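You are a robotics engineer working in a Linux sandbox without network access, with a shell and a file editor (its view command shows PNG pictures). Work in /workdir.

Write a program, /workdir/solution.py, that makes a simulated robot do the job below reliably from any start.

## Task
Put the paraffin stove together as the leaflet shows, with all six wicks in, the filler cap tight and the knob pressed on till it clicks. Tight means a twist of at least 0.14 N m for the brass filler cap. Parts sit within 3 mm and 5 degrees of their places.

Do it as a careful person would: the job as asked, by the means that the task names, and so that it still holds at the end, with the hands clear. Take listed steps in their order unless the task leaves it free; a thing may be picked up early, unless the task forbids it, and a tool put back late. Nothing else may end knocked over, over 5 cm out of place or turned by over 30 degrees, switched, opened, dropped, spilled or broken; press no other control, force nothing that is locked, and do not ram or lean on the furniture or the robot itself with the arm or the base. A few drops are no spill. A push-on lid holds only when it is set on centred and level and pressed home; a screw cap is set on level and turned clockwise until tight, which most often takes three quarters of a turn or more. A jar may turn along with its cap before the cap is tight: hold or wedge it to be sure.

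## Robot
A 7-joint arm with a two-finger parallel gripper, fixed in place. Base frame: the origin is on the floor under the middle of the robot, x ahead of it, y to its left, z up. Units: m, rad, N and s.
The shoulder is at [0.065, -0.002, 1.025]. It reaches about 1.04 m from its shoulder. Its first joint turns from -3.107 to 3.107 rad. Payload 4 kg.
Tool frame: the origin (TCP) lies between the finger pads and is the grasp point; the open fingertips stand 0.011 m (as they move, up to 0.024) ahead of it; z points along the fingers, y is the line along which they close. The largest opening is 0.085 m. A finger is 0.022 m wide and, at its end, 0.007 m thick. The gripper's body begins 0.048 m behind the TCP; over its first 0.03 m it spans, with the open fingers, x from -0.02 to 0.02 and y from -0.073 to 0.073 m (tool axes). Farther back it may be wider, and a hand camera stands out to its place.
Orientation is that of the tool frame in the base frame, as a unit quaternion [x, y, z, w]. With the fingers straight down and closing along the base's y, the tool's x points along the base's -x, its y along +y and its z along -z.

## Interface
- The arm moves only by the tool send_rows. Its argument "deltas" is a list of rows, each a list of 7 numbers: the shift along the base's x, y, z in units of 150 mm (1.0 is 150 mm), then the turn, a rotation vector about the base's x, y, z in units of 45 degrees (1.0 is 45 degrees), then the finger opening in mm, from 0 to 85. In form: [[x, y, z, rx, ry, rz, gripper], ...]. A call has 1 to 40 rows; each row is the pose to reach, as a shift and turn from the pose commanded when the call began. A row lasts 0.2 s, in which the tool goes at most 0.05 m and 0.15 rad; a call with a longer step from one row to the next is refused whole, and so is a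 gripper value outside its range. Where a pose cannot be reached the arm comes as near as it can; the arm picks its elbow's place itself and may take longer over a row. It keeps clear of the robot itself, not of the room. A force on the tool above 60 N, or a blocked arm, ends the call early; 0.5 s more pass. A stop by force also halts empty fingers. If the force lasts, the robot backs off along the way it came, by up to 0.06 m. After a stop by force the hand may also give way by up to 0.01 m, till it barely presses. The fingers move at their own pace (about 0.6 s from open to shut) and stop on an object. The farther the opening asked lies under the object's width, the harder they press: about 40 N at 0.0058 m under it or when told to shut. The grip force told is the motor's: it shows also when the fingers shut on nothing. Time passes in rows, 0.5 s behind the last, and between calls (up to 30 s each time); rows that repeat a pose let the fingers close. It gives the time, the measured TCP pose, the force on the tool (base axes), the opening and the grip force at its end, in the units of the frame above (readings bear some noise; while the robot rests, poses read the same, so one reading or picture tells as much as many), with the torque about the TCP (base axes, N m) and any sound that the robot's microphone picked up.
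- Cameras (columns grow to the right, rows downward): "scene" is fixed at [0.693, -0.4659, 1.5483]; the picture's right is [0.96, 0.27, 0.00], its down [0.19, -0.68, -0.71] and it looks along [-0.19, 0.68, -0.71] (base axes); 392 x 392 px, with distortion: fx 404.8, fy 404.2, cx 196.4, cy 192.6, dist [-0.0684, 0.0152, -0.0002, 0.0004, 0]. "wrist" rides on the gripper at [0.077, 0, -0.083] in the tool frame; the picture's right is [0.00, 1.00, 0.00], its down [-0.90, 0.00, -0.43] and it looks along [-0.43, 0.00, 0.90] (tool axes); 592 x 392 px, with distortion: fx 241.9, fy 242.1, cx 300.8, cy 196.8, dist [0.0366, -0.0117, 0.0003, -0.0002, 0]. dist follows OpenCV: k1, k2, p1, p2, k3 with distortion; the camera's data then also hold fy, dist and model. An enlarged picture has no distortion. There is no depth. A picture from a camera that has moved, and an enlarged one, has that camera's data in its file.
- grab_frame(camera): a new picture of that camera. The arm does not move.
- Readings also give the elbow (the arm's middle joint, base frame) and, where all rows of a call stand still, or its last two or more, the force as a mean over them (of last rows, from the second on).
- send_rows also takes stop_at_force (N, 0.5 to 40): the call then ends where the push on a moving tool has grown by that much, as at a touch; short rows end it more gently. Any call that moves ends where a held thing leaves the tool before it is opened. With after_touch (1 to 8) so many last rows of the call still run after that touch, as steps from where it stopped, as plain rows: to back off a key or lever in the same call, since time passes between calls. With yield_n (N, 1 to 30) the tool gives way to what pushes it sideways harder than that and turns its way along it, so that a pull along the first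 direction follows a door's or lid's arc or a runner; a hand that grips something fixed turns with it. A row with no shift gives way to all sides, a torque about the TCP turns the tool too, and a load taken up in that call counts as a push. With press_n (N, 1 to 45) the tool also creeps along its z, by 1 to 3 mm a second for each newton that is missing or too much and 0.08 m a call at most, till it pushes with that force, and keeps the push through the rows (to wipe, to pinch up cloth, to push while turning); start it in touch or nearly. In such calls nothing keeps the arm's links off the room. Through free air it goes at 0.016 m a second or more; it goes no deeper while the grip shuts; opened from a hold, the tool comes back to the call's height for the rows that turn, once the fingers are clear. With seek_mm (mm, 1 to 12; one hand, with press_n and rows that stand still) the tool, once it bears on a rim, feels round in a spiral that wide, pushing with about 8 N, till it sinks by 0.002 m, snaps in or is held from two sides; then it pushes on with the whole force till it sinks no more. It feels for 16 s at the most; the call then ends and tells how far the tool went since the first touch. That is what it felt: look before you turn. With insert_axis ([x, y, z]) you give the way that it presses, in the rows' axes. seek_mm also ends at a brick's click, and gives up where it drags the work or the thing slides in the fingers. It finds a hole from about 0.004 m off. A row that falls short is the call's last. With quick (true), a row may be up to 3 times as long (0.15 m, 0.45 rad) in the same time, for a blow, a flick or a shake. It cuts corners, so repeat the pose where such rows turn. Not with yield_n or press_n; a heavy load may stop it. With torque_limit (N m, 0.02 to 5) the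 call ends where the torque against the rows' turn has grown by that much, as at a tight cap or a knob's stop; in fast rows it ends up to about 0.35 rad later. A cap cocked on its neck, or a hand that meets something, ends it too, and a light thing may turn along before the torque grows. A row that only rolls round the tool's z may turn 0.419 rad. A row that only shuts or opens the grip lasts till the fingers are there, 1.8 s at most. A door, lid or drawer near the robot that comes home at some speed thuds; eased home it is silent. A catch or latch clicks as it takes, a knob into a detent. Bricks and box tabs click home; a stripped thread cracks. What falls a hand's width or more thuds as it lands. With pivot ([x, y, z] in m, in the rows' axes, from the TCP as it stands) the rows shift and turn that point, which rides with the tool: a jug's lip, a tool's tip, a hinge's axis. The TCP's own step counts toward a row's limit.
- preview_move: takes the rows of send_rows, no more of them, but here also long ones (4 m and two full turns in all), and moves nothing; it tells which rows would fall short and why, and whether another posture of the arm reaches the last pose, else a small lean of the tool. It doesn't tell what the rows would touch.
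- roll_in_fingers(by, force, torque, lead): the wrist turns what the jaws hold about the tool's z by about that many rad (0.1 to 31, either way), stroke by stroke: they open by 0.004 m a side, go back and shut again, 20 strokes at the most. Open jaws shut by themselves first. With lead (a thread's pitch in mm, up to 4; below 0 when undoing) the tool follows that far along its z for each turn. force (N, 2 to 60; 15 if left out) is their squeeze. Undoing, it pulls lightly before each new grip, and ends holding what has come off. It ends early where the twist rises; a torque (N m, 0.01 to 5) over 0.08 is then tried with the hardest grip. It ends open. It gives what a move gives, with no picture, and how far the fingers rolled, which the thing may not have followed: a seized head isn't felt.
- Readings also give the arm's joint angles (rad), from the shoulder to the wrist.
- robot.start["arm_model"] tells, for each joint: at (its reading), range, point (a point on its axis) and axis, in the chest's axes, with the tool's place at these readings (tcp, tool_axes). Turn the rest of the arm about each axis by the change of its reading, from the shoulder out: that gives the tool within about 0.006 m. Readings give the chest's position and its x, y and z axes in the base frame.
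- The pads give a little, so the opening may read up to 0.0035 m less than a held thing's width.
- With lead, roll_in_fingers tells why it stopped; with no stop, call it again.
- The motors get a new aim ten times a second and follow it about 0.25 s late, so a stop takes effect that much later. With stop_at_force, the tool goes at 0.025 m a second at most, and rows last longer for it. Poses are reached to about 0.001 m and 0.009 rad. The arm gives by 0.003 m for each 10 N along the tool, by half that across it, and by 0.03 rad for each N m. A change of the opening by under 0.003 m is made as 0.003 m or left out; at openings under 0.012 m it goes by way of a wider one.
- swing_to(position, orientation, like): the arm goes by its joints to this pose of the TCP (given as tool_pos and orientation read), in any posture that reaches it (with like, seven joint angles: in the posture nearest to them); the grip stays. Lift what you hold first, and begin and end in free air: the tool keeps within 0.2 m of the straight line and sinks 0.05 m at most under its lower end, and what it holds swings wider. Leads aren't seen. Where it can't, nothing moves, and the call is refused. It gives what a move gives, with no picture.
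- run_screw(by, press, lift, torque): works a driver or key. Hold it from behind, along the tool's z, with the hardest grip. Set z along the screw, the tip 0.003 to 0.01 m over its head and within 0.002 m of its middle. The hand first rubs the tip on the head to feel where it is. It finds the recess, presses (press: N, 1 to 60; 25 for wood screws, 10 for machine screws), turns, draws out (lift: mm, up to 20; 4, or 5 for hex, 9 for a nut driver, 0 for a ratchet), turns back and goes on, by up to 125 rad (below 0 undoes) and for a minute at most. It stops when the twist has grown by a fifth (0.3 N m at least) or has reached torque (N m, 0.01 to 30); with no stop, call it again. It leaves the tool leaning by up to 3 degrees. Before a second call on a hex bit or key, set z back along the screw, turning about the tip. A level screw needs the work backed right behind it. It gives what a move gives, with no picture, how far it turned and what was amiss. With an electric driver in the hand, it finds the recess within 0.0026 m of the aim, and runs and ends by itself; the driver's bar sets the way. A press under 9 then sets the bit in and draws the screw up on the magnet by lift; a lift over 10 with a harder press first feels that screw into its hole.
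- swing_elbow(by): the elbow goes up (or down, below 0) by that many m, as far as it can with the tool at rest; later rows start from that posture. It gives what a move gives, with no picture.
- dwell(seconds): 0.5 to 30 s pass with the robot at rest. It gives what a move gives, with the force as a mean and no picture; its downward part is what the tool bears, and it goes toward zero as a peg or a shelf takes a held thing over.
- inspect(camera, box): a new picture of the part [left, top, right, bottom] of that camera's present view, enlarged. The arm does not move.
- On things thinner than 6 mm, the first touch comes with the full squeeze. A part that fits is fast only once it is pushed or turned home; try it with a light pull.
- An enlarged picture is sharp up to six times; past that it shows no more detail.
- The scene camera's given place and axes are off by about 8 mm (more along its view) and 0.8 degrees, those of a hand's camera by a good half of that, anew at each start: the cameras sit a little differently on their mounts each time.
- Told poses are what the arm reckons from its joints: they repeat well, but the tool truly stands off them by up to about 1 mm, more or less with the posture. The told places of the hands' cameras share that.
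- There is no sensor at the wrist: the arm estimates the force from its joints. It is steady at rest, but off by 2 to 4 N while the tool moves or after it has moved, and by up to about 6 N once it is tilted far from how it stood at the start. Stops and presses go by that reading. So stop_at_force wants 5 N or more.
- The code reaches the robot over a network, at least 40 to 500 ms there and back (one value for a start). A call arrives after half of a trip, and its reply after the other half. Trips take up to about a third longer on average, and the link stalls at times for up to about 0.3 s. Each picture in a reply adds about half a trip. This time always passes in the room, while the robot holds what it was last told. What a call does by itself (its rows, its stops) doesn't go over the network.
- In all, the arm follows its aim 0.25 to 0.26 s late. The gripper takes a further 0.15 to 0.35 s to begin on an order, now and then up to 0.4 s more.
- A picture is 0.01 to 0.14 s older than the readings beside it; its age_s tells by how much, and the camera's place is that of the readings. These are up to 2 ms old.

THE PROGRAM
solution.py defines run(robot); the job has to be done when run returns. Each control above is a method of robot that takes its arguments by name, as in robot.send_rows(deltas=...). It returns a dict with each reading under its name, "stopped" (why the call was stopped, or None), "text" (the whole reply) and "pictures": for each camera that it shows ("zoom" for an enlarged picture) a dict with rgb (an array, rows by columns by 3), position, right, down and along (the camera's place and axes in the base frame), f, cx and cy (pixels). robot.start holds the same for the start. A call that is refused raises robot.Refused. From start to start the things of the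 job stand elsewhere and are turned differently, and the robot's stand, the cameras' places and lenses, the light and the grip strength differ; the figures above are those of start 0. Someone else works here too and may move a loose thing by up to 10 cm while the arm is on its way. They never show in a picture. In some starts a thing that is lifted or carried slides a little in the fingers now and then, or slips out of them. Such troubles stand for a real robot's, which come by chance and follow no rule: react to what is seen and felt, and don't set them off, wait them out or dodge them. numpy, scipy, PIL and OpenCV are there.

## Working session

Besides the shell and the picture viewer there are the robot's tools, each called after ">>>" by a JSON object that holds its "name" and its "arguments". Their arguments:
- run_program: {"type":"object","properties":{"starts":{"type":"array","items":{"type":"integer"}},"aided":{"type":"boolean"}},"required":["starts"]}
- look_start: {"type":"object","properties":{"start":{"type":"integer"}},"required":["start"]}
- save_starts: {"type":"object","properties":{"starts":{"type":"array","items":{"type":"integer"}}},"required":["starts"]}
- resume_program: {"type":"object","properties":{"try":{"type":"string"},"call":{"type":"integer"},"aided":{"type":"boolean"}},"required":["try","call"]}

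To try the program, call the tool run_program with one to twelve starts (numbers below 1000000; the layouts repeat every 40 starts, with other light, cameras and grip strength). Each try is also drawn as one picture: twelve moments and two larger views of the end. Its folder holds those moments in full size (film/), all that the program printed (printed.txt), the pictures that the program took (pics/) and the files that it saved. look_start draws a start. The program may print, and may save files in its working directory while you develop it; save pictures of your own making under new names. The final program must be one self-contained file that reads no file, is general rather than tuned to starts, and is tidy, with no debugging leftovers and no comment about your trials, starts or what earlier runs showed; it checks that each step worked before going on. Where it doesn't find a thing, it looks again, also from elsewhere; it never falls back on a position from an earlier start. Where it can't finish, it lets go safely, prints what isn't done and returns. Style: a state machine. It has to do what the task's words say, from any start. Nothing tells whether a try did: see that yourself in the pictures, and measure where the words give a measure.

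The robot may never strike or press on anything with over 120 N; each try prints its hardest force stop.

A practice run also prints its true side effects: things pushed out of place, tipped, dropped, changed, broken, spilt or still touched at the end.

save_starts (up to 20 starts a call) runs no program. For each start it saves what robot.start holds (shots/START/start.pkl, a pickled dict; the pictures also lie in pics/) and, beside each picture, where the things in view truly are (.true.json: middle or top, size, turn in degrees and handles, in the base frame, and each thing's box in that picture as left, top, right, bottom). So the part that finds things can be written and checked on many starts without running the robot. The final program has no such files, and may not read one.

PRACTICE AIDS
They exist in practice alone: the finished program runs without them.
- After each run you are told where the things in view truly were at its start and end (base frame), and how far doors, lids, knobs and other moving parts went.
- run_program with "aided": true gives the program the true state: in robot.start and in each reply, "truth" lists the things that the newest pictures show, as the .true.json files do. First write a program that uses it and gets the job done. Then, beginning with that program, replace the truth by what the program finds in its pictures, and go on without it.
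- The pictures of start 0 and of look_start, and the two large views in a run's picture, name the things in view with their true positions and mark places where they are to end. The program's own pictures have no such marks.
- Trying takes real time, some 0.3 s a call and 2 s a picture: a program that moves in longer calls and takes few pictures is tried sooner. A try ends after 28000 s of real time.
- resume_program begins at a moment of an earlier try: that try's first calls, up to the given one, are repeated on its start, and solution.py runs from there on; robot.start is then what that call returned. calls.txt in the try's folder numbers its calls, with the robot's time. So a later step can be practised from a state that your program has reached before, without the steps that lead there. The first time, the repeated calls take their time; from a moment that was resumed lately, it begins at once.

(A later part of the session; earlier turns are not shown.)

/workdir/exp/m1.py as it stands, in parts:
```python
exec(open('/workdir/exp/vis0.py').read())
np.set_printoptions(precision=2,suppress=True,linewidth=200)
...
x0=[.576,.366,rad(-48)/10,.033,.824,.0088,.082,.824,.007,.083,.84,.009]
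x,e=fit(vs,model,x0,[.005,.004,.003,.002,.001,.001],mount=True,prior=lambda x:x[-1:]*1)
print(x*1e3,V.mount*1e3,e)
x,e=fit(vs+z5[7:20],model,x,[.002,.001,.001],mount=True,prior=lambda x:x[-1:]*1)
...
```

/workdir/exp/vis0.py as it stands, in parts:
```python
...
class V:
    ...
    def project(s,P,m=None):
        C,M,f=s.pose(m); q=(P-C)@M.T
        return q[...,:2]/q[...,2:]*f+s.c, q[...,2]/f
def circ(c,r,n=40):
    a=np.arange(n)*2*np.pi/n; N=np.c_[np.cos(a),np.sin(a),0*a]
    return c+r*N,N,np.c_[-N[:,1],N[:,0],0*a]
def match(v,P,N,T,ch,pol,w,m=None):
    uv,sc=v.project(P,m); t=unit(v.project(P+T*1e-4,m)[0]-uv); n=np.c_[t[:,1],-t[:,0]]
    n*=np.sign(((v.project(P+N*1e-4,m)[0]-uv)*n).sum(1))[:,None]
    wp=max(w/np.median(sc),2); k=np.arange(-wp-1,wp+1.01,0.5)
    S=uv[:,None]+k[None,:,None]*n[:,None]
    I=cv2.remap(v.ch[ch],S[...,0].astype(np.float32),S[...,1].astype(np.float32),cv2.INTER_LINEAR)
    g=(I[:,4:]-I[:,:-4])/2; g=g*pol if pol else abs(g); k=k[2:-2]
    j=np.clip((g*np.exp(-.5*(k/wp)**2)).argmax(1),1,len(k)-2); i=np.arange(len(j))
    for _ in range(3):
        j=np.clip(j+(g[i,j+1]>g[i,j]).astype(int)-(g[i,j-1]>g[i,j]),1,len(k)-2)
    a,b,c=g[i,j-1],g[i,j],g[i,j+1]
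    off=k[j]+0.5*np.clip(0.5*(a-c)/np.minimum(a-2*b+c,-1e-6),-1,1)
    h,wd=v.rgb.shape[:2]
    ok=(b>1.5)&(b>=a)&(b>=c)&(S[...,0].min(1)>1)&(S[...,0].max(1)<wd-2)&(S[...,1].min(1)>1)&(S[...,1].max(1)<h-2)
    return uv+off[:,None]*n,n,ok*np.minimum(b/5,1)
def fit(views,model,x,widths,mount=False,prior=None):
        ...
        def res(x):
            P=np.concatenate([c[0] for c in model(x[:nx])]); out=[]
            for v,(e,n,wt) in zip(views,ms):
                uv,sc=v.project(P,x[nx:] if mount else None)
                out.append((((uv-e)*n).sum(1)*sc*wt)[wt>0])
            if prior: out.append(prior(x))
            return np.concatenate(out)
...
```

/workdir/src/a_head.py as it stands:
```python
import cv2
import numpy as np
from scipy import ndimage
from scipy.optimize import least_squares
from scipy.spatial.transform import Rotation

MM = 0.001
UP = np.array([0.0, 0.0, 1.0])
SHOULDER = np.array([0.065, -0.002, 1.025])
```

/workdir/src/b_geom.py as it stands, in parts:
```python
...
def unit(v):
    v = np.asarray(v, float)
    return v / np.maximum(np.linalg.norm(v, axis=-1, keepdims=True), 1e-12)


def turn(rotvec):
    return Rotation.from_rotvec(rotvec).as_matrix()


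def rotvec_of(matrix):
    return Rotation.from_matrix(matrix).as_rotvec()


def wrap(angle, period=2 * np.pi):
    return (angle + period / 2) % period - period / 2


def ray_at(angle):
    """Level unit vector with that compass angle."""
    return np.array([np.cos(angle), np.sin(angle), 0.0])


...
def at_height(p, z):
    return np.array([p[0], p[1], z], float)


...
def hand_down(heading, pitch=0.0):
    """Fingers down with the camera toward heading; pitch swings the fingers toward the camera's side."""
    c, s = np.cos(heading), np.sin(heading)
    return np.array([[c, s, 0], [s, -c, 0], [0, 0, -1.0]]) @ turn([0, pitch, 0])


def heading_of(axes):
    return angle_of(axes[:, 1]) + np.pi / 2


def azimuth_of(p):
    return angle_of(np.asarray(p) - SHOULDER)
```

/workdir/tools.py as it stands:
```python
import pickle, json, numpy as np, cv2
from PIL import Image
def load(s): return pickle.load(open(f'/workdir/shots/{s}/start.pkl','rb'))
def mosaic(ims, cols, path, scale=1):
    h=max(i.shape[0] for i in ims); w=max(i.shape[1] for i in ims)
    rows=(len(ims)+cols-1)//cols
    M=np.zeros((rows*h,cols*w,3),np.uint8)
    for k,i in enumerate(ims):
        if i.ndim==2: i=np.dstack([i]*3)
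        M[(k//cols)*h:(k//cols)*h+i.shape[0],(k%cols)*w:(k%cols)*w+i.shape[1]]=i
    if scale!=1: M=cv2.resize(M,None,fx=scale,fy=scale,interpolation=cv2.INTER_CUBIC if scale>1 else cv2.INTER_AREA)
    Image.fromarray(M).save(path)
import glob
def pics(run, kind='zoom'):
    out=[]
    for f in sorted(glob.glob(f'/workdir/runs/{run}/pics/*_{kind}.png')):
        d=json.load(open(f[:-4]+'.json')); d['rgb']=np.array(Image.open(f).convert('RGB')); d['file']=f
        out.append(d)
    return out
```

View /workdir/tmp/m.png

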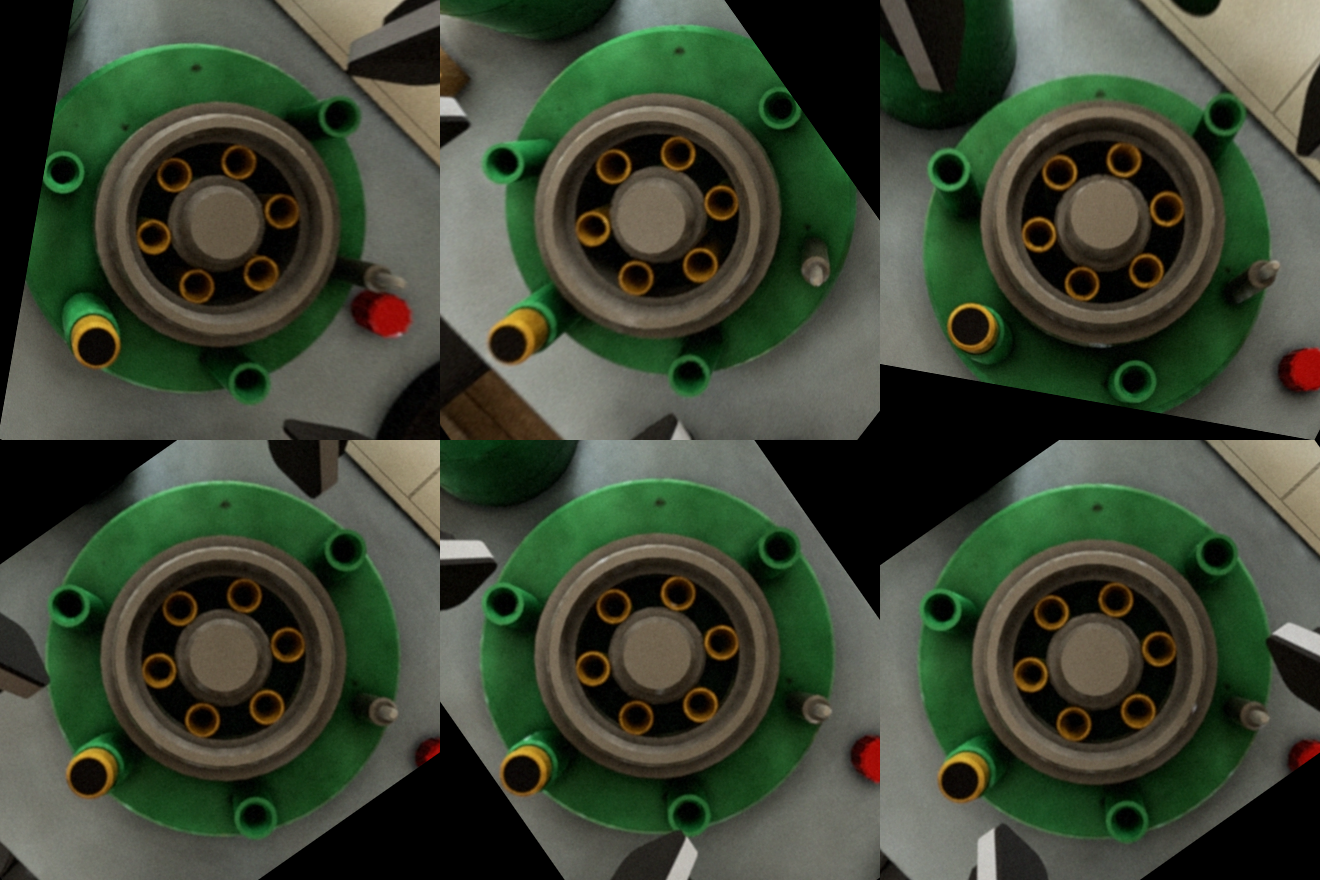

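```bash
cd /workdir; python3 - <<'EOF'
s=open('exp/vis0.py').read()
s=s.replace("ok*np.minimum(b/5,1)","ok*np.minimum(b/5,1)*sc").replace(".sum(1)*sc*wt)",".sum(1)*wt)")
open('exp/vis0.py','w').write(s)
s=open('exp/m1.py').read()
s=s.replace("[.005,.004,.003,.002,.001,.001],mount=True,prior=lambda x:x[-1:]*1)","[.005,.004,.003,.002,.001,.001],mount=True,prior=lambda x:np.r_[x[-1]*np.ones(300),(x[-5])*np.ones(100)])")
s=s.replace("prior=lambda x:x[-1:]*1","prior=lambda x:x[-1]*np.ones(1000)")
open('exp/m1.py','w').write(s)
EOF
python3 exp/m1.py
```

```text
[575.35 366.34 -84.36  32.81 825.09   8.64  81.68 825.22   7.9   83.55 840.14   8.56] [ 2.22  0.39 -0.    0.03 -0.26  5.68 -0.  ] 0.08501876888144033
[575.37 366.37 -84.38  32.92 825.19   8.56  81.95 825.22   7.96  83.92 840.18   8.7 ] [ 2.19  0.26 -0.8   0.65 -0.35  5.28  0.  ] 0.08825273012599705
[ 0.09 -0.04 -0.01] 0.114
[-0.22  0.18  0.15] 0.117
[ 0.19 -0.1   0.1 ] 0.118
[-0.01 -0.03  0.26] 0.138
[0.13 0.11 0.03] 0.143
[-0.03  0.07 -0.17] 0.128
[-0.18 -0.03 -0.39] 0.111
[0.06 0.05 0.23] 0.125
[-0.03  0.01  0.01] 0.121
[-0.03 -0.05 -0.1 ] 0.104
[-1.29 -1.28  2.82] 0.02
[ 0.14  0.47 -0.51] 0.135
[ 0.92 -0.68  3.  ] 0.018
[0.16 1.33 3.39] 0.017
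[-1.69  0.69  2.96] 0.019
[-1.12  0.54  0.82] 0.084
[ 0.43  0.14 -0.21] 0.095
[ 0.31  0.02 -0.35] 0.145
[ 0.08 -0.23 -0.36] 0.148
[-0.22  0.41 -0.46] 0.108
[ 0.2   0.06 -0.79] 0.107
[ 0.37  0.48 -0.45] 0.074
[ 0.04  0.12 -0.42] 0.111
[575.36 366.37 -84.38  32.89 825.16   8.56  81.87 825.19   7.95  83.88 840.11   8.7 ] [ 2.2   0.13 -1.79  1.26 -0.3   5.3   5.83] 0.14417971186408327
```

View /workdir/tmp/m.png

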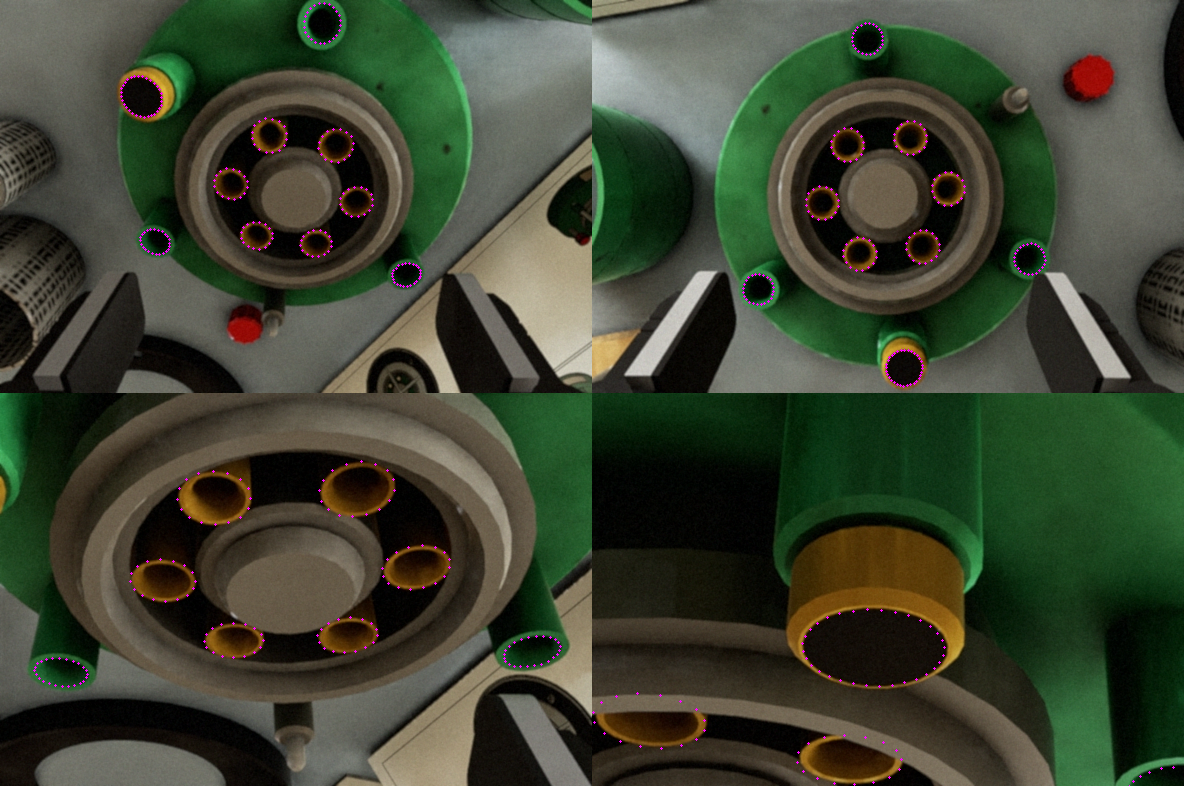

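```bash
cd /workdir; cat >> exp/vis0.py <<'EOF'
def profile(views,c,r0,r1,z0,z1,px=700,table=0.74):
    res=max(r1-r0,z1-z0)/px
    rs=np.arange(r0,r1,res); zs=np.arange(z1,z0,-res); Rr,Z=np.meshgrid(rs,zs); acc=np.zeros(Rr.shape); cnt=acc+1e-3
    for v in views:
        L=np.log(cv2.GaussianBlur(v.rgb.astype(np.float32),(0,0),1.2)+12)
        gx=cv2.Sobel(L,-1,1,0)/8; gy=cv2.Sobel(L,-1,0,1)/8
        m=(gx**2+gy**2).sum(2); G=np.dstack([(gx*gx).sum(2),(gx*gy).sum(2),(gy*gy).sum(2)])/(m+0.02**2)[...,None]*np.minimum(np.sqrt(m)/0.06,1)[...,None]
        nm=np.sqrt(m); G=G*np.clip((nm/(cv2.GaussianBlur(nm,(0,0),2.5)+1e-4)-.8)*2,0,1.5)[...,None]
        for a in np.arange(24)*np.pi/12:
            P=np.dstack([c[0]+Rr*np.cos(a),c[1]+Rr*np.sin(a),Z+table]); uv,_=v.project(P)
            t=v.project(P[::8,::8]+1e-4*ray_at(a+np.pi/2))[0]-uv[::8,::8]; t=cv2.resize(unit(t),Rr.shape[::-1])
            g=cv2.remap(G.astype(np.float32),uv[...,0].astype(np.float32),uv[...,1].astype(np.float32),cv2.INTER_LINEAR)
            nx,ny=t[...,1],-t[...,0]
            acc+=np.maximum(0,(g[...,0]-g[...,2])*(nx*nx-ny*ny)+4*g[...,1]*nx*ny); cnt+=1
    A=acc/cnt; A=np.clip(A/A.max(),0,1)
    im=cv2.applyColorMap((A*255).astype(np.uint8),cv2.COLORMAP_INFERNO)[...,::-1].copy()
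    pk=(A==ndimage.maximum_filter(A,int(0.0012/res)|1))&(A>.42)
    out=sorted([(round(rs[j]*1e3,1),round(zs[i]*1e3,1),round(A[i,j],2)) for i,j in zip(*np.nonzero(pk))],key=lambda a:-a[2])[:14]
    print([tuple(float(b) for b in a) for a in sorted(out)])
    for r in np.arange(np.ceil(r0/.005)*.005,r1,.005): cv2.putText(im,'%d'%round(r*1e3),(int((r-r0)/res),im.shape[0]-3),0,.4,(0,255,0)); cv2.line(im,(int((r-r0)/res),im.shape[0]-20),(int((r-r0)/res),im.shape[0]),(0,255,0))
    for z in np.arange(np.ceil(z0/.005)*.005,z1,.005): cv2.putText(im,'-%d'%round(z*1e3),(0,int((z1-z)/res)+4),0,.4,(0,255,0))
    return im
EOF
cat > exp/m2.py <<'EOF'
exec(open('/workdir/exp/vis0.py').read())
vs=[V(d) for d in pics('004_start0')]
z5=[V(d) for d in pics('005_start0')]
V.mount=np.load('tmp/mount0.npy'); x=np.load('tmp/x0.npy'); c=np.array([x[0],x[1],0]); yaw=x[2]*10
ims=[profile(vs[::2]+z5[13:20],c,0.01,.07,.065,.105,500)]
def model(y): 
    o=c+y[0]*ray_at(yaw+np.pi/6+y[1]*10); return [(*circ(o+UP*y[2],y[3],32),'warm',-1)]
y,e=fit(z5[:7],model,[.083,0,.825,.007],[.003,.002,.001,.0005]); print(y*1e3,e)
ims.append(profile(z5[:7],c+y[0]*ray_at(yaw+np.pi/6+y[1]*10),0,.012,.075,.105,400))
ims.append(profile(z5[7:13],c+.084*ray_at(yaw-np.pi/2),0.005,.018,.08,.105,400))
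ims.append(profile(z5[13:20],c+.033*ray_at(yaw),0.002,.012,.07,.09,350))
ims.append(profile(vs+z5[13:20],c+.082*ray_at(yaw+np.pi/2),0.002,.014,.07,.09,350))
ims.append(profile(vs,c,0.08,.11,.0,.07,400))
H=max(i.shape[0] for i in ims)
Image.fromarray(np.hstack([np.pad(i,((0,H-i.shape[0]),(0,5),(0,0))) for i in ims])).save('tmp/m.png')
EOF
time python3 exp/m2.py
```

```text
[(16.4, 92.3, 0.82), (19.4, 86.9, 0.57), (23.1, 85.8, 0.5), (24.5, 83.8, 0.87), (41.1, 85.2, 1.0), (45.4, 85.4, 0.61), (45.4, 87.6, 0.45), (47.7, 92.2, 0.89), (50.2, 78.5, 0.43), (52.4, 92.3, 0.83), (55.0, 88.3, 0.64), (61.5, 85.3, 0.91)]
[ 8.38939846e+01 -2.34327711e-01  8.26703296e+02  7.16071931e+00] 0.10033410717698045
[(1.5, 99.3, 0.58), (3.1, 88.8, 0.5), (3.1, 97.2, 0.6), (5.4, 88.4, 0.54), (7.0, 86.8, 1.0)]
[(8.8, 100.3, 1.0), (11.1, 89.6, 0.51), (11.1, 98.8, 0.77), (11.9, 88.2, 0.53), (13.5, 86.6, 0.54)]
[(5.1, 82.2, 0.61), (7.0, 85.4, 0.66), (8.6, 85.2, 1.0)]
[(5.8, 81.8, 0.62), (7.8, 85.2, 1.0), (10.6, 84.6, 0.76)]
[(80.4, 20.1, 0.66), (82.1, 14.2, 0.65), (83.0, 11.2, 0.65), (83.3, 9.8, 0.66), (85.4, 2.8, 0.62), (86.1, 0.2, 0.62), (93.8, 69.7, 0.5), (94.2, 68.8, 0.5), (99.8, 54.4, 1.0), (105.5, 41.3, 0.76)]
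real	0m9.448s
user	0m8.931s
sys	0m0.880s
```

View /workdir/tmp/m.png

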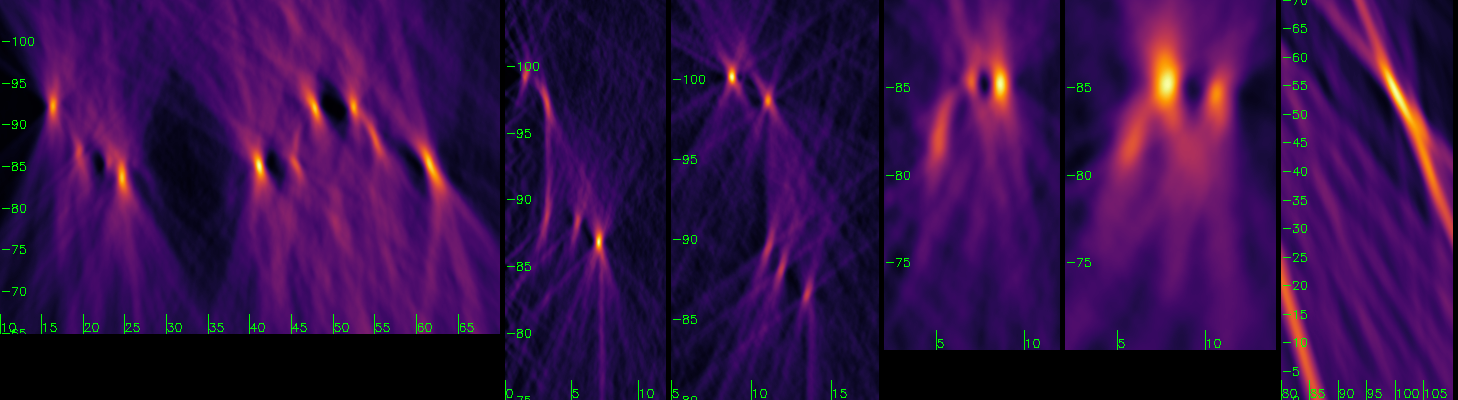

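```bash
cd /workdir; cat > exp/arm1.py <<'EOF'
import pickle
CAMERA_AT = np.array([0.077, 0.0, -0.083])
CAMERA_AXIS = np.array([-0.4301, 0.0, 0.9029])
CAM_M=np.array([[0,1,0],[-.9029,0,-.4301],[-.4301,0,.9029]])
class Arm:
    def __init__(s, robot):
        s.robot = robot; s.grip=85.; s.verbose=False
        s.take(robot.start); s.aim_p,s.aim_R=s.p.copy(),s.R.copy()
    def take(s,r):
        s.reply=r
        s.p=np.array(r['tool_pos']); s.R=Rotation.from_quat(r['orientation']).as_matrix(); s.q=np.array(r['joint angles'])
        s.force=np.array(r['wrist_force']); s.width=r['gripper_width']
        return r
    def stretch(s,p,R): return np.linalg.norm(np.asarray(p)-0.31*R[:,2]-SHOULDER)
    def send(s,poses,**kw):
        rows=[[*((p-s.aim_p)/0.15),*(rotvec_of(R@s.aim_R.T)/(np.pi/4)),s.grip] for p,R in poses]
        r=s.take(s.robot.send_rows(deltas=[[float(a) for a in row] for row in rows],**kw))
        s.aim_p,s.aim_R=poses[-1]
        if r['stopped'] or kw.get('press_n') or np.linalg.norm(s.p-s.aim_p)>0.012:
            s.aim_p,s.aim_R=s.p.copy(),s.R.copy()
            print('STOP',r['stopped'])
        return r
    def move(s,p,R=None,step=0.04,hold=1,**kw):
        p=np.array(p,float); R=s.aim_R if R is None else R
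        h0=heading_of(s.aim_R); dh=wrap(heading_of(R)-h0)
        j=s.q[6]+dh-wrap(azimuth_of(p)-azimuth_of(s.aim_p))
        if abs(j)>3.1: dh-=2*np.pi*np.sign(j)
        L0=hand_down(h0).T@s.aim_R; w=rotvec_of(L0.T@hand_down(h0+dh).T@R); p0=s.aim_p
        n=int(max(1,np.ceil(np.linalg.norm(p-p0)/step),np.ceil((abs(dh)+np.linalg.norm(w))/0.14)))
        poses=[(p0+(p-p0)*t,hand_down(h0+dh*t)@L0@turn(w*t)) for t in np.arange(1,n+1)/n]+[(p,R)]*hold
        m=40 if abs(dh)<2.8 else 20
        for i in range(0,len(poses),m):
            r=s.send(poses[i:i+m],**kw)
            if r['stopped']: break
        if s.verbose: print('go',np.round(p,4),'err',np.round((s.p-p)*1e3,1),np.round(rotvec_of(s.R@R.T)*1e3,1),np.round(s.q,2),s.force,s.width,r['grasp_force'],r['clock'])
        return r
    def settle(s,p,R):
        dp=p-s.p; dR=R@s.R.T
        r=s.send([(s.aim_p+dp,dR@s.aim_R)])
        if s.verbose: print('  settle',np.round((s.p-p)*1e3,1),np.round(rotvec_of(s.R@R.T)*1e3,1),s.force)
    def home(s,p,R):
        az=azimuth_of(p)
        s.take(s.robot.swing_to(position=list(map(float,p)),orientation=list(map(float,Rotation.from_matrix(R).as_quat())),like=[float(az),0.3,0,1.4,0,1.3,float(wrap(heading_of(R)-az))]))
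        s.aim_p,s.aim_R=np.array(p,float),R
        if s.verbose: print('swing',s.p,s.q,s.reply['clock'])
    def fingers(s,g,hold=1):
        s.grip=g; r=s.send([(s.aim_p,s.aim_R)]*hold)
        if s.verbose: print('grip',g,s.width,r['grasp_force'],s.force,r['clock'])
    def zoom(s,X,half):
        q=CAM_M@s.R.T@(np.array(X)-s.p-s.R@CAMERA_AT)
        u,v=300.8+241.9*q[0]/q[2],196.8+241.9*q[1]/q[2]
        h=max(half/q[2]*241.9,33)
        box=[int(max(0,u-h*1.5)),int(max(0,v-h)),int(min(592,u+h*1.5)),int(min(392,v+h))]
        return s.robot.inspect(camera='wrist',box=box)['pictures']['zoom']
    def lookpose(s,X,rel,dist,pitch):
        R=hand_down(azimuth_of(X)+np.radians(rel),np.radians(pitch))
        return np.array(X)-R@CAMERA_AXIS*dist-R@CAMERA_AT,R
EOF
cat > mk.sh <<'EOF'
#!/bin/bash
cd /workdir; cat src/a_head.py src/b_geom.py exp/arm1.py "$@" > solution.py
EOF
chmod +x mk.sh; cat > exp/e2.py <<'EOF'
def run(robot):
    a=Arm(robot); a.verbose=True; S=[]
    a.move(at_height(a.p,1.15))
    a.home([0.4,0.25,1.15],hand_down(.6,.3))
    for k in range(4):
        p=np.array([.45+.03*k,.3-.02*k,1.0]); R=hand_down(.6+k*.2,.3)
        a.move(p,R)
        for i in range(3): a.settle(p,R)
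    print(robot.dwell(seconds=1)['text'])
    a.verbose=False
    def visit(tag,X,half,dist,views=[(0,25),(0,0),(0,40),(60,10),(-60,10),(130,0),(-130,0),(140,-25),(-140,-25),(0,-20)]):
        for rel,pitch in views:
            p,R=a.lookpose(X,rel,dist,pitch)
            if a.stretch(p,R)>0.72 or p[2]<X[2]+0.03: continue
            a.move(at_height(a.aim_p,max(a.aim_p[2],.95)))
            a.move(at_height(p,max(p[2],.95)),R); a.move(p,R)
            S.append(dict(tag=tag,**a.zoom(X,half)))
    tr={t['name']:np.array(t['centre']) for t in robot.start['truth']}
    visit('tank',tr['stove tank']+[0,0,.04],.09,.2)
    visit('knob',tr['red wick knob'],.025,.18)
    visit('cap',tr['brass filler cap'],.025,.18)
    visit('ring',tr['black top ring'],.11,.22)
    visit('outer',tr['outer burner sleeve']+[0,0,.02],.06,.22)
    visit('inner',tr['inner burner sleeve']+[0,0,.01],.04,.22)
    visit('chimney',tr['green chimney']+[0,0,.03],.08,.24)
    visit('pan',tr['pan support'],.08,.22,[(0,25),(0,40),(0,55),(30,35),(-30,35),(150,-25),(-150,-25),(150,-35)])
    visit('leg',tr['stove leg']+[0,0,.065],.02,.16)
    visit('wick',tr['cotton wick']+[0,0,.015],.02,.25)
    visit('rack',tr['stove leg']+[-.04,0,-.02],.12,.27)
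    pickle.dump((S,tr),open('shots.pkl','wb'))
EOF
./mk.sh exp/e2.py; python3 -c "
import json
for c in ['scene','wrist']: print([(t['name'],t['centre'][:2]) for t in json.load(open(f'shots/9/pics/000_{c}.true.json'))['things']])"
```

```text
[('stove tank', [0.513, 0.357]), ('cotton wick', [0.15, 0.55]), ('cotton wick', [0.186, 0.529]), ('cotton wick', [0.222, 0.507]), ('cotton wick', [0.258, 0.485]), ('cotton wick', [0.172, 0.588]), ('stove leg', [0.244, 0.545]), ('stove leg', [0.28, 0.523]), ('stove leg', [0.316, 0.501]), ('inner burner sleeve', [0.602, 0.059]), ('outer burner sleeve', [0.531, 0.14]), ('green chimney', [0.419, 0.535]), ('black top ring', [0.742, 0.163]), ('pan support', [0.392, 0.769]), ('brass filler cap', [0.725, -0.026]), ('red wick knob', [0.651, -0.017])]
[('stove tank', [0.513, 0.357]), ('cotton wick', [0.15, 0.55]), ('cotton wick', [0.186, 0.529]), ('cotton wick', [0.222, 0.507]), ('cotton wick', [0.258, 0.485]), ('cotton wick', [0.172, 0.588]), ('stove leg', [0.244, 0.545]), ('stove leg', [0.28, 0.523]), ('stove leg', [0.316, 0.501]), ('inner burner sleeve', [0.602, 0.059]), ('outer burner sleeve', [0.531, 0.14]), ('green chimney', [0.419, 0.535]), ('black top ring', [0.742, 0.163]), ('pan support', [0.392, 0.769]), ('brass filler cap', [0.725, -0.026]), ('red wick knob', [0.651, -0.017])]
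```

>>> {"name": "run_program", "arguments": {"starts": [9], "aided": true}}

```text
start 9: the program crashed; ended at 301 s after 170 calls; force stops 0; side effects: none; picture: runs/006_start9/film.png
truly, at the start (base frame, m): stove tank middle [0.513, 0.357, 0.79], turned -45.0 degrees; cotton wick middle [0.15, 0.55, 0.772], turned -31.0 degrees; cotton wick middle [0.186, 0.529, 0.772], turned -31.0 degrees; cotton wick middle [0.222, 0.507, 0.772], turned -31.0 degrees; cotton wick middle [0.258, 0.485, 0.772], turned -31.0 degrees; cotton wick middle [0.172, 0.588, 0.772], turned -31.0 degrees; stove leg middle [0.244, 0.545, 0.818], turned -31.0 degrees; stove leg middle [0.28, 0.523, 0.818], turned -31.0 degrees; stove leg middle [0.316, 0.501, 0.818], turned -31.0 degrees; inner burner sleeve middle [0.602, 0.059, 0.77], turned 116.0 degrees; outer burner sleeve middle [0.531, 0.14, 0.775], turned 48.0 degrees; green chimney middle [0.419, 0.535, 0.787], turned -45.0 degrees; black top ring middle [0.742, 0.163, 0.748], turned -45.0 degrees; pan support middle [0.392, 0.769, 0.755], turned 122.0 degrees; brass filler cap middle [0.725, -0.026, 0.748], turned -64.0 degrees; red wick knob middle [0.651, -0.017, 0.749], turned 7.0 degrees
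truly, at the end (base frame, m): stove tank middle [0.513, 0.357, 0.79], turned -45.0 degrees; cotton wick middle [0.15, 0.55, 0.772], turned -31.0 degrees; cotton wick middle [0.186, 0.529, 0.772], turned -31.0 degrees; cotton wick middle [0.222, 0.507, 0.772], turned -31.0 degrees; cotton wick middle [0.258, 0.485, 0.772], turned -31.0 degrees; cotton wick middle [0.172, 0.588, 0.772], turned -31.0 degrees; stove leg middle [0.244, 0.545, 0.818], turned -31.0 degrees; stove leg middle [0.28, 0.523, 0.818], turned -31.0 degrees; stove leg middle [0.316, 0.501, 0.818], turned -31.0 degrees; inner burner sleeve middle [0.602, 0.059, 0.77], turned 116.0 degrees; outer burner sleeve middle [0.531, 0.14, 0.775], turned 48.0 degrees; green chimney middle [0.419, 0.535, 0.787], turned -45.0 degrees; black top ring middle [0.742, 0.163, 0.748], turned -45.0 degrees; pan support middle [0.392, 0.769, 0.755], turned 122.0 degrees; brass filler cap middle [0.725, -0.026, 0.748], turned -64.0 degrees; red wick knob middle [0.651, -0.017, 0.749], turned 7.0 degrees
tle [ 0.3 -0.1 -0.1] [-3.4 -1.4 -5. ] [ 1.3 -1.   0. ]
go [0.48 0.28 1.  ] err [-0.1 -0.2 -0.3] [ 4.2 -1.4  2.6] [ 0.19  0.35 -0.47  1.68  0.13  0.85  0.12] [ 2.1 -0.6 -0.7] 0.0852 0.0 15.1
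  settle [0.3 0.  0. ] [-5.9 -0.7 -5.5] [ 2.7 -0.4 -0.8]
  settle [0.  0.2 0.2] [ 4.2 -1.4  2.6] [ 2.8 -1.1 -0.1]
  settle [-0.1  0.2 -0.6] [-2.8  4.2  4.4] [ 2.8 -1.2 -0.1]
go [0.51 0.26 1.  ] err [ 0.4 -0.3 -0.2] [ 0.5  0.7 -0.2] [ 0.06  0.42 -0.53  1.59  0.09  0.92  0.43] [ 2.2  0.5 -0.6] 0.0852 0.0 18.7
  settle [-0.3 -0.2 -0.2] [-1.  -0.1 -2.2] [ 2.6  0.3 -0.8]
  settle [ 0.1  0.8 -0.1] [ 0.5  0.7 -0.2] [ 2.6  0.6 -0.6]
  settle [ 0.  -0.3  1. ] [-1.  -0.1 -2.2] [ 2.6  0.6 -0.8]
go [0.54 0.24 1.  ] err [0.3 0.  0.4] [-0.3  3.3 -2.8] [-0.04  0.51 -0.59  1.47  0.09  1.01  0.7 ] [2.6 0.6 0.4] 0.0852 0.1 22.3
  settle [ 0.3  0.3 -0.6] [-1.1 -7.6  2.9] [2.9 0.1 0.2]
  settle [-0.8  0.4  0.2] [-0.7  2.3  4.3] [2.6 0.3 0.8]
  settle [ 0.2 -0.9  0.3] [-0.2  3.7 -5.5] [ 2.6 -0.3  0.4]
clock: 26.2
tool_pos: [0.5402, 0.2391, 1.0004]
orientation: [0.817, 0.557, 0.122, -0.084]
wrist_force: [2.5, -0.1, 0.3]
mean force: [2.58, -0.18, 0.53]
moment: [-0.12, 0.28, 0.03]
gripper_width: 0.0852
grasp_force: 0.0
joint angles: [-0.042, 0.508, -0.59, 1.473, 0.086, 1.012, 0.702]
elbow: [0.2611, -0.015, 1.394]
chest position: [-0.0, -0.0002, 1.0247]
chest axes: [[1.0, 0.0, 0.0], [0.0, 1.0, 0.0], [0.0, 0.0, 1.0]]
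STOP None
STOP None
STOP None
Traceback (most recent call last):
  File "solution.py", line 145, in run
    visit('ring',tr['black top ring'],.11,.22)
    ~~~~~^^^^^^^^^^^^^^^^^^^^^^^^^^^^^^^^^^^^^
  File "solution.py", line 139, in visit
    a.move(at_height(p,max(p[2],.95)),R); a.move(p,R)
                                          ~~~~~~^^^^^
  File "solution.py", line 99, in move
    r=s.send(poses[i:i+m],**kw)
  File "solution.py", line 83, in send
    r=s.take(s.robot.send_rows(deltas=[[float(a) for a in row] for row in rows],**kw))
             ~~~~~~~~~~~~~~~~~^^^^^^^^^^^^^^^^^^^^^^^^^^^^^^^^^^^^^^^^^^^^^^^^^^^^^^^
Refused: row 1 steps farther than a row can; nothing moved
```

```bash
cd /workdir; head -12 runs/006_start9/printed.txt | cut -c1-200; awk '{d=$2-p; p=$2; if (d>4) printf "%s(%.1f) ", $0, d}' runs/006_start9/calls.txt; echo; tail -12 runs/006_start9/calls.txt | tr '\n' ';'; python3 -c "
from tools import *
z=pics('006_start9'); print(len(z)); print([np.round(a['position'],2).tolist() for a in z])"
```

```text
go [ 4.401e-01 -7.000e-04  1.150e+00] err [0.3 0.2 0.8] [ 0. -2.  0.] [-0.88  0.54 -1.58  1.32  0.56  1.79  2.57] [ 2.6 -0.4 -1.8] 0.0852 0.0 1.2
swing [0.4    0.25   1.1502] [ 0.257  0.054 -0.41   1.52   0.044  1.272 -0.063] 9.5
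go [0.45 0.3  1.  ] err [0.3 0.3 0.2] [-2.8 -1.5  5.3] [ 0.36  0.31 -0.4   1.72  0.21  0.85 -0.24] [ 1.8 -0.7  0.1] 0.0852 0.1 11.3
  settle [ 0.2  0.4 -0.1] [-3.6 -1.5 -3.1] [ 1.7 -0.5  0.1]
  settle [-1.  -0.8  0.3] [ 7.4  4.  -3.2] [ 1.6 -0.1  0.3]
  settle [ 0.3 -0.1 -0.1] [-3.4 -1.4 -5. ] [ 1.3 -1.   0. ]
go [0.48 0.28 1.  ] err [-0.1 -0.2 -0.3] [ 4.2 -1.4  2.6] [ 0.19  0.35 -0.47  1.68  0.13  0.85  0.12] [ 2.1 -0.6 -0.7] 0.0852 0.0 15.1
  settle [0.3 0.  0. ] [-5.9 -0.7 -5.5] [ 2.7 -0.4 -0.8]
  settle [0.  0.2 0.2] [ 4.2 -1.4  2.6] [ 2.8 -1.1 -0.1]
  settle [-0.1  0.2 -0.6] [-2.8  4.2  4.4] [ 2.8 -1.2 -0.1]
go [0.51 0.26 1.  ] err [ 0.4 -0.3 -0.2] [ 0.5  0.7 -0.2] [ 0.06  0.42 -0.53  1.59  0.09  0.92  0.43] [ 2.2  0.5 -0.6] 0.0852 0.0 18.7
  settle [-0.3 -0.2 -0.2] [-1.  -0.1 -2.2] [ 2.6  0.3 -0.8]
2 9.5 s swing_to(8.3) 41 55.0 s send_rows(4.6) 46 63.5 s send_rows(4.5) 51 73.6 s send_rows(4.6) 52 77.8 s send_rows(4.2) 60 89.8 s send_rows(4.6) 61 94.3 s send_rows(4.5) 81 126.8 s send_rows(4.6) 86 136.5 s send_rows(4.6) 91 148.0 s send_rows(4.8) 92 152.2 s send_rows(4.2) 100 166.3 s send_rows(4.6) 121 202.1 s send_rows(4.6) 126 211.8 s send_rows(4.6) 131 225.9 s send_rows(7.4) 133 235.7 s send_rows(7.3) 140 247.9 s send_rows(4.6) 157 275.8 s send_rows(4.5) 162 287.7 s send_rows(4.8) 
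158 279.1 s send_rows;159 280.6 s send_rows;160 280.7 s inspect;161 282.9 s send_rows;162 287.7 s send_rows;163 291.1 s send_rows;164 292.5 s send_rows;165 292.6 s inspect;166 294.1 s send_rows;167 297.9 s send_rows;168 299.6 s send_rows;169 301.2 s send_rows;33
[[0.52, 0.36, 1.03], [0.58, 0.41, 1.01], [0.47, 0.33, 1.02], [0.51, 0.41, 1.02], [0.56, 0.34, 1.02], [0.43, 0.37, 1.01], [0.51, 0.27, 1.01], [0.36, 0.36, 0.96], [0.48, 0.21, 0.96], [0.65, -0.02, 0.93], [0.73, -0.02, 0.91], [0.61, -0.02, 0.92], [0.68, 0.02, 0.92], [0.67, -0.06, 0.92], [0.6, 0.04, 0.91], [0.6, -0.08, 0.91], [0.55, 0.08, 0.86], [0.54, -0.1, 0.86], [0.73, -0.02, 0.93], [0.8, -0.03, 0.91], [0.68, -0.02, 0.92], [0.75, 0.01, 0.92], [0.75, -0.07, 0.92], [0.68, 0.03, 0.91], [0.67, -0.08, 0.91], [0.62, 0.07, 0.86], [0.61, -0.1, 0.86], [0.75, 0.16, 0.97], [0.69, 0.14, 0.96], [0.77, 0.22, 0.96], [0.77, 0.12, 0.96], [0.7, 0.24, 0.95], [0.67, 0.11, 0.95]]
```

View /workdir/runs/006_start9/film.png

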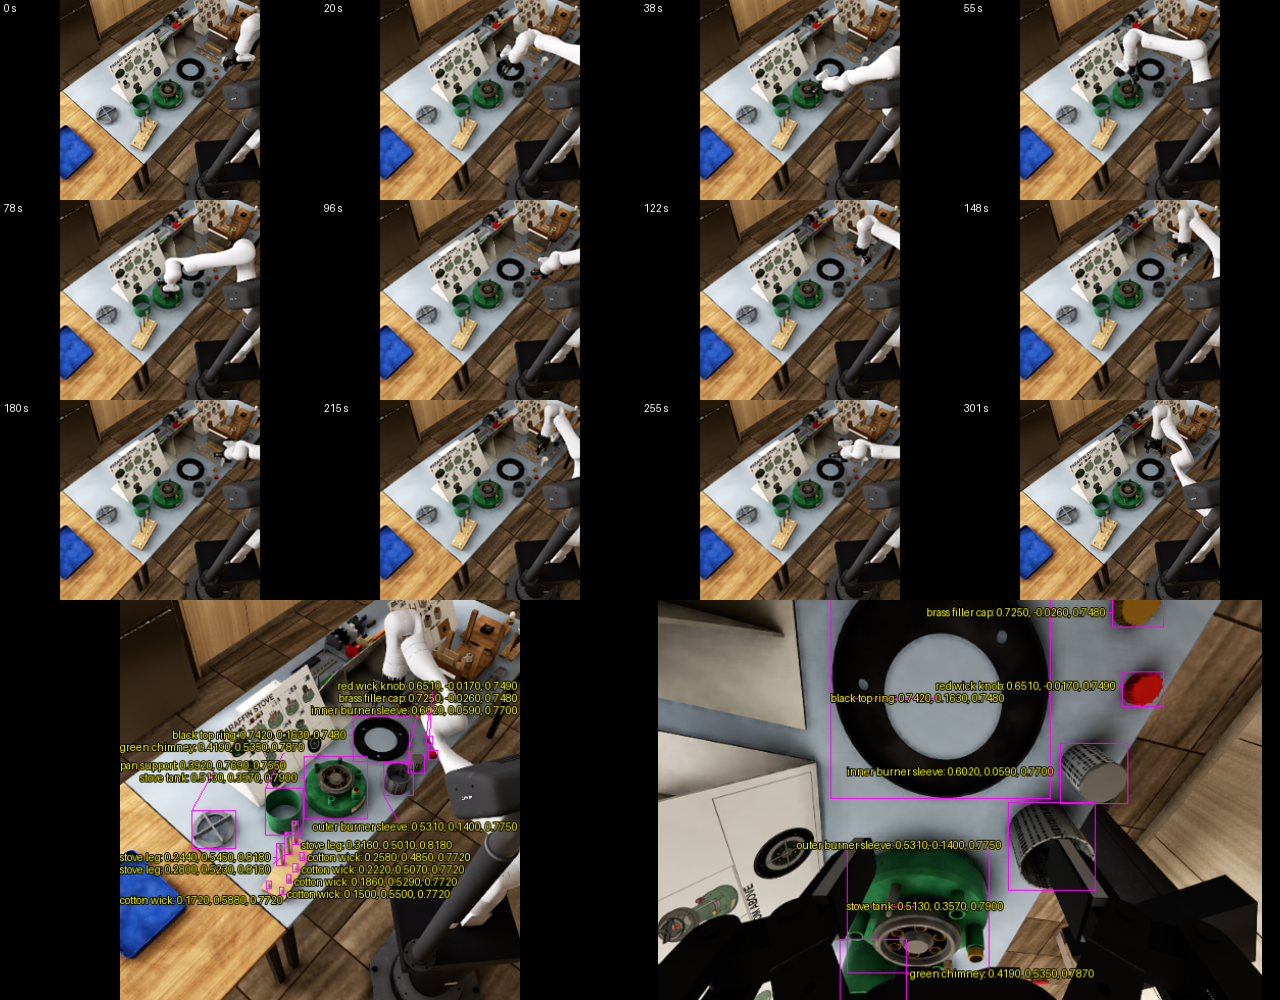

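```bash
cd /workdir; python3 - <<'EOF'
s=open('exp/arm1.py').read()
s=s.replace("print('STOP',r['stopped'])","print('STOP',r['stopped'],r['text'][:200] if not r['stopped'] else '')")
s=s.replace("    def send(s,poses,**kw):\n","""    def top(s,p,R,z):
        while z>p[2] and s.stretch(at_height(p,z),R)>0.72: z-=0.005
        return at_height(p,max(z,p[2]))
    def send(s,poses,**kw):
""")
open('exp/arm1.py','w').write(s)
s=open('exp/e2.py').read()
s=s.replace("""    for k in range(4):
        p=np.array([.45+.03*k,.3-.02*k,1.0]); R=hand_down(.6+k*.2,.3)
        a.move(p,R)
        for i in range(3): a.settle(p,R)
    print(robot.dwell(seconds=1)['text'])
""","""    p=np.array([.45,.3,1.0]); R=hand_down(.6,.3); a.move(p,R); a.verbose=False
    for k in list([0]*4)+list(range(1,13))+list(range(11,5,-1)):
        a.send([(p+[k*.0002,0,0],R)]); print(k*.2,np.round((a.p-p)*1e3,1),np.round(rotvec_of(a.R@R.T)*1e3,1),a.q)
""")
s=s.replace("""            a.move(at_height(a.aim_p,max(a.aim_p[2],.95)))
            a.move(at_height(p,max(p[2],.95)),R); a.move(p,R)
""","""            a.move(a.top(a.aim_p,a.aim_R,.95))
            via=at_height(SHOULDER+.55*unit(at_height(p-SHOULDER,0)),.97)
            if a.stretch(p,R)>.66 or a.stretch(a.aim_p,a.aim_R)>.66: a.move(via,hand_down(heading_of(a.aim_R))); a.move(via,R)
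            a.move(a.top(p,R,.95),R); a.move(p,R)
""")
s=s.replace("    visit('knob',tr['red wick knob'],.025,.18)\n    visit('cap',tr['brass filler cap'],.025,.18)\n","")
s=s.replace("visit('tank',tr['stove tank']+[0,0,.04],.09,.2)","visit('tank',tr['stove tank']+[0,0,.04],.09,.2,[(0,25)])")
s=s.replace("**a.zoom(X,half)))","**a.zoom(X,half)))\n        pickle.dump((S,tr),open('shots.pkl','wb'))")
open('exp/e2.py','w').write(s)
EOF
./mk.sh exp/e2.py
```

```text
(no output)
```

>>> {"name": "run_program", "arguments": {"starts": [9], "aided": true}}

```text
start 9: the program crashed; ended at 109 s after 73 calls; force stops 0; side effects: none; picture: runs/007_start9/film.png
truly, at the start (base frame, m): stove tank middle [0.513, 0.357, 0.79], turned -45.0 degrees; cotton wick middle [0.15, 0.55, 0.772], turned -31.0 degrees; cotton wick middle [0.186, 0.529, 0.772], turned -31.0 degrees; cotton wick middle [0.222, 0.507, 0.772], turned -31.0 degrees; cotton wick middle [0.258, 0.485, 0.772], turned -31.0 degrees; cotton wick middle [0.172, 0.588, 0.772], turned -31.0 degrees; stove leg middle [0.244, 0.545, 0.818], turned -31.0 degrees; stove leg middle [0.28, 0.523, 0.818], turned -31.0 degrees; stove leg middle [0.316, 0.501, 0.818], turned -31.0 degrees; inner burner sleeve middle [0.602, 0.059, 0.77], turned 116.0 degrees; outer burner sleeve middle [0.531, 0.14, 0.775], turned 48.0 degrees; green chimney middle [0.419, 0.535, 0.787], turned -45.0 degrees; black top ring middle [0.742, 0.163, 0.748], turned -45.0 degrees; pan support middle [0.392, 0.769, 0.755], turned 122.0 degrees; brass filler cap middle [0.725, -0.026, 0.748], turned -64.0 degrees; red wick knob middle [0.651, -0.017, 0.749], turned 7.0 degrees
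truly, at the end (base frame, m): stove tank middle [0.513, 0.357, 0.79], turned -45.0 degrees; cotton wick middle [0.15, 0.55, 0.772], turned -31.0 degrees; cotton wick middle [0.186, 0.529, 0.772], turned -31.0 degrees; cotton wick middle [0.222, 0.507, 0.772], turned -31.0 degrees; cotton wick middle [0.258, 0.485, 0.772], turned -31.0 degrees; cotton wick middle [0.172, 0.588, 0.772], turned -31.0 degrees; stove leg middle [0.244, 0.545, 0.818], turned -31.0 degrees; stove leg middle [0.28, 0.523, 0.818], turned -31.0 degrees; stove leg middle [0.316, 0.501, 0.818], turned -31.0 degrees; inner burner sleeve middle [0.602, 0.059, 0.77], turned 116.0 degrees; outer burner sleeve middle [0.531, 0.14, 0.775], turned 48.0 degrees; green chimney middle [0.419, 0.535, 0.787], turned -45.0 degrees; black top ring middle [0.742, 0.163, 0.748], turned -45.0 degrees; pan support middle [0.392, 0.769, 0.755], turned 122.0 degrees; brass filler cap middle [0.725, -0.026, 0.748], turned -64.0 degrees; red wick knob middle [0.651, -0.017, 0.749], turned 7.0 degrees
  1.717  0.209  0.846 -0.236]
1.2000000000000002 [1.1 0.2 0. ] [-2.8 -1.5  5.3] [ 0.365  0.311 -0.396  1.717  0.209  0.846 -0.236]
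1.4000000000000001 [ 1.1  0.2 -0.1] [-2.8 -1.5  5.3] [ 0.365  0.311 -0.396  1.717  0.209  0.846 -0.236]
1.6 [1.1 0.2 0. ] [-2.8 -1.5  5.3] [ 0.365  0.311 -0.396  1.717  0.209  0.846 -0.236]
1.8 [ 2.1 -0.2  0. ] [-2.8 -1.5  5.3] [ 0.363  0.312 -0.394  1.714  0.209  0.848 -0.234]
2.0 [ 2.1 -0.2 -0.1] [-2.8 -1.5  5.3] [ 0.363  0.312 -0.394  1.714  0.209  0.846 -0.234]
2.2 [ 2.1 -0.2  0. ] [-2.8 -1.5  5.3] [ 0.363  0.312 -0.394  1.714  0.209  0.846 -0.234]
2.4000000000000004 [ 2.1 -0.2 -0.1] [-2.8 -1.5  5.3] [ 0.363  0.312 -0.394  1.714  0.209  0.846 -0.234]
2.2 [ 2.1 -0.2 -0.1] [-2.8 -1.5  5.3] [ 0.363  0.312 -0.394  1.714  0.209  0.846 -0.234]
2.0 [ 2.1 -0.2 -0.1] [-2.8 -1.5  5.3] [ 0.363  0.312 -0.394  1.714  0.209  0.846 -0.234]
1.8 [ 2.1 -0.2 -0.1] [-2.8 -1.5  5.3] [ 0.363  0.312 -0.394  1.714  0.209  0.846 -0.234]
1.6 [ 2.1 -0.2  0. ] [-2.8 -1.5  5.3] [ 0.363  0.312 -0.394  1.714  0.209  0.846 -0.234]
1.4000000000000001 [ 0.9  0.  -0.2] [-2.8 -1.5  5.3] [ 0.365  0.311 -0.396  1.717  0.209  0.846 -0.236]
1.2000000000000002 [ 1.   0.  -0.2] [-2.8 -1.5  5.3] [ 0.365  0.311 -0.396  1.717  0.209  0.846 -0.236]
STOP None clock: 109.1
tool_pos: [0.688, 0.17, 0.9478]
orientation: [0.738, 0.641, -0.154, 0.147]
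wrist_force: [1.1, -0.3, -1.5]
moment: [-0.17, 0.14, -0.06]
gripper_width: 0.0852
grasp_force: 0.0
joint angles:
Traceback (most recent call last):
  File "solution.py", line 147, in run
    visit('ring',tr['black top ring'],.11,.22)
    ~~~~~^^^^^^^^^^^^^^^^^^^^^^^^^^^^^^^^^^^^^
  File "solution.py", line 142, in visit
    a.move(a.top(p,R,.95),R); a.move(p,R)
    ~~~~~~^^^^^^^^^^^^^^^^^^
  File "solution.py", line 102, in move
    r=s.send(poses[i:i+m],**kw)
  File "solution.py", line 86, in send
    r=s.take(s.robot.send_rows(deltas=[[float(a) for a in row] for row in rows],**kw))
             ~~~~~~~~~~~~~~~~~^^^^^^^^^^^^^^^^^^^^^^^^^^^^^^^^^^^^^^^^^^^^^^^^^^^^^^^
Refused: row 1 steps farther than a row can; nothing moved
```

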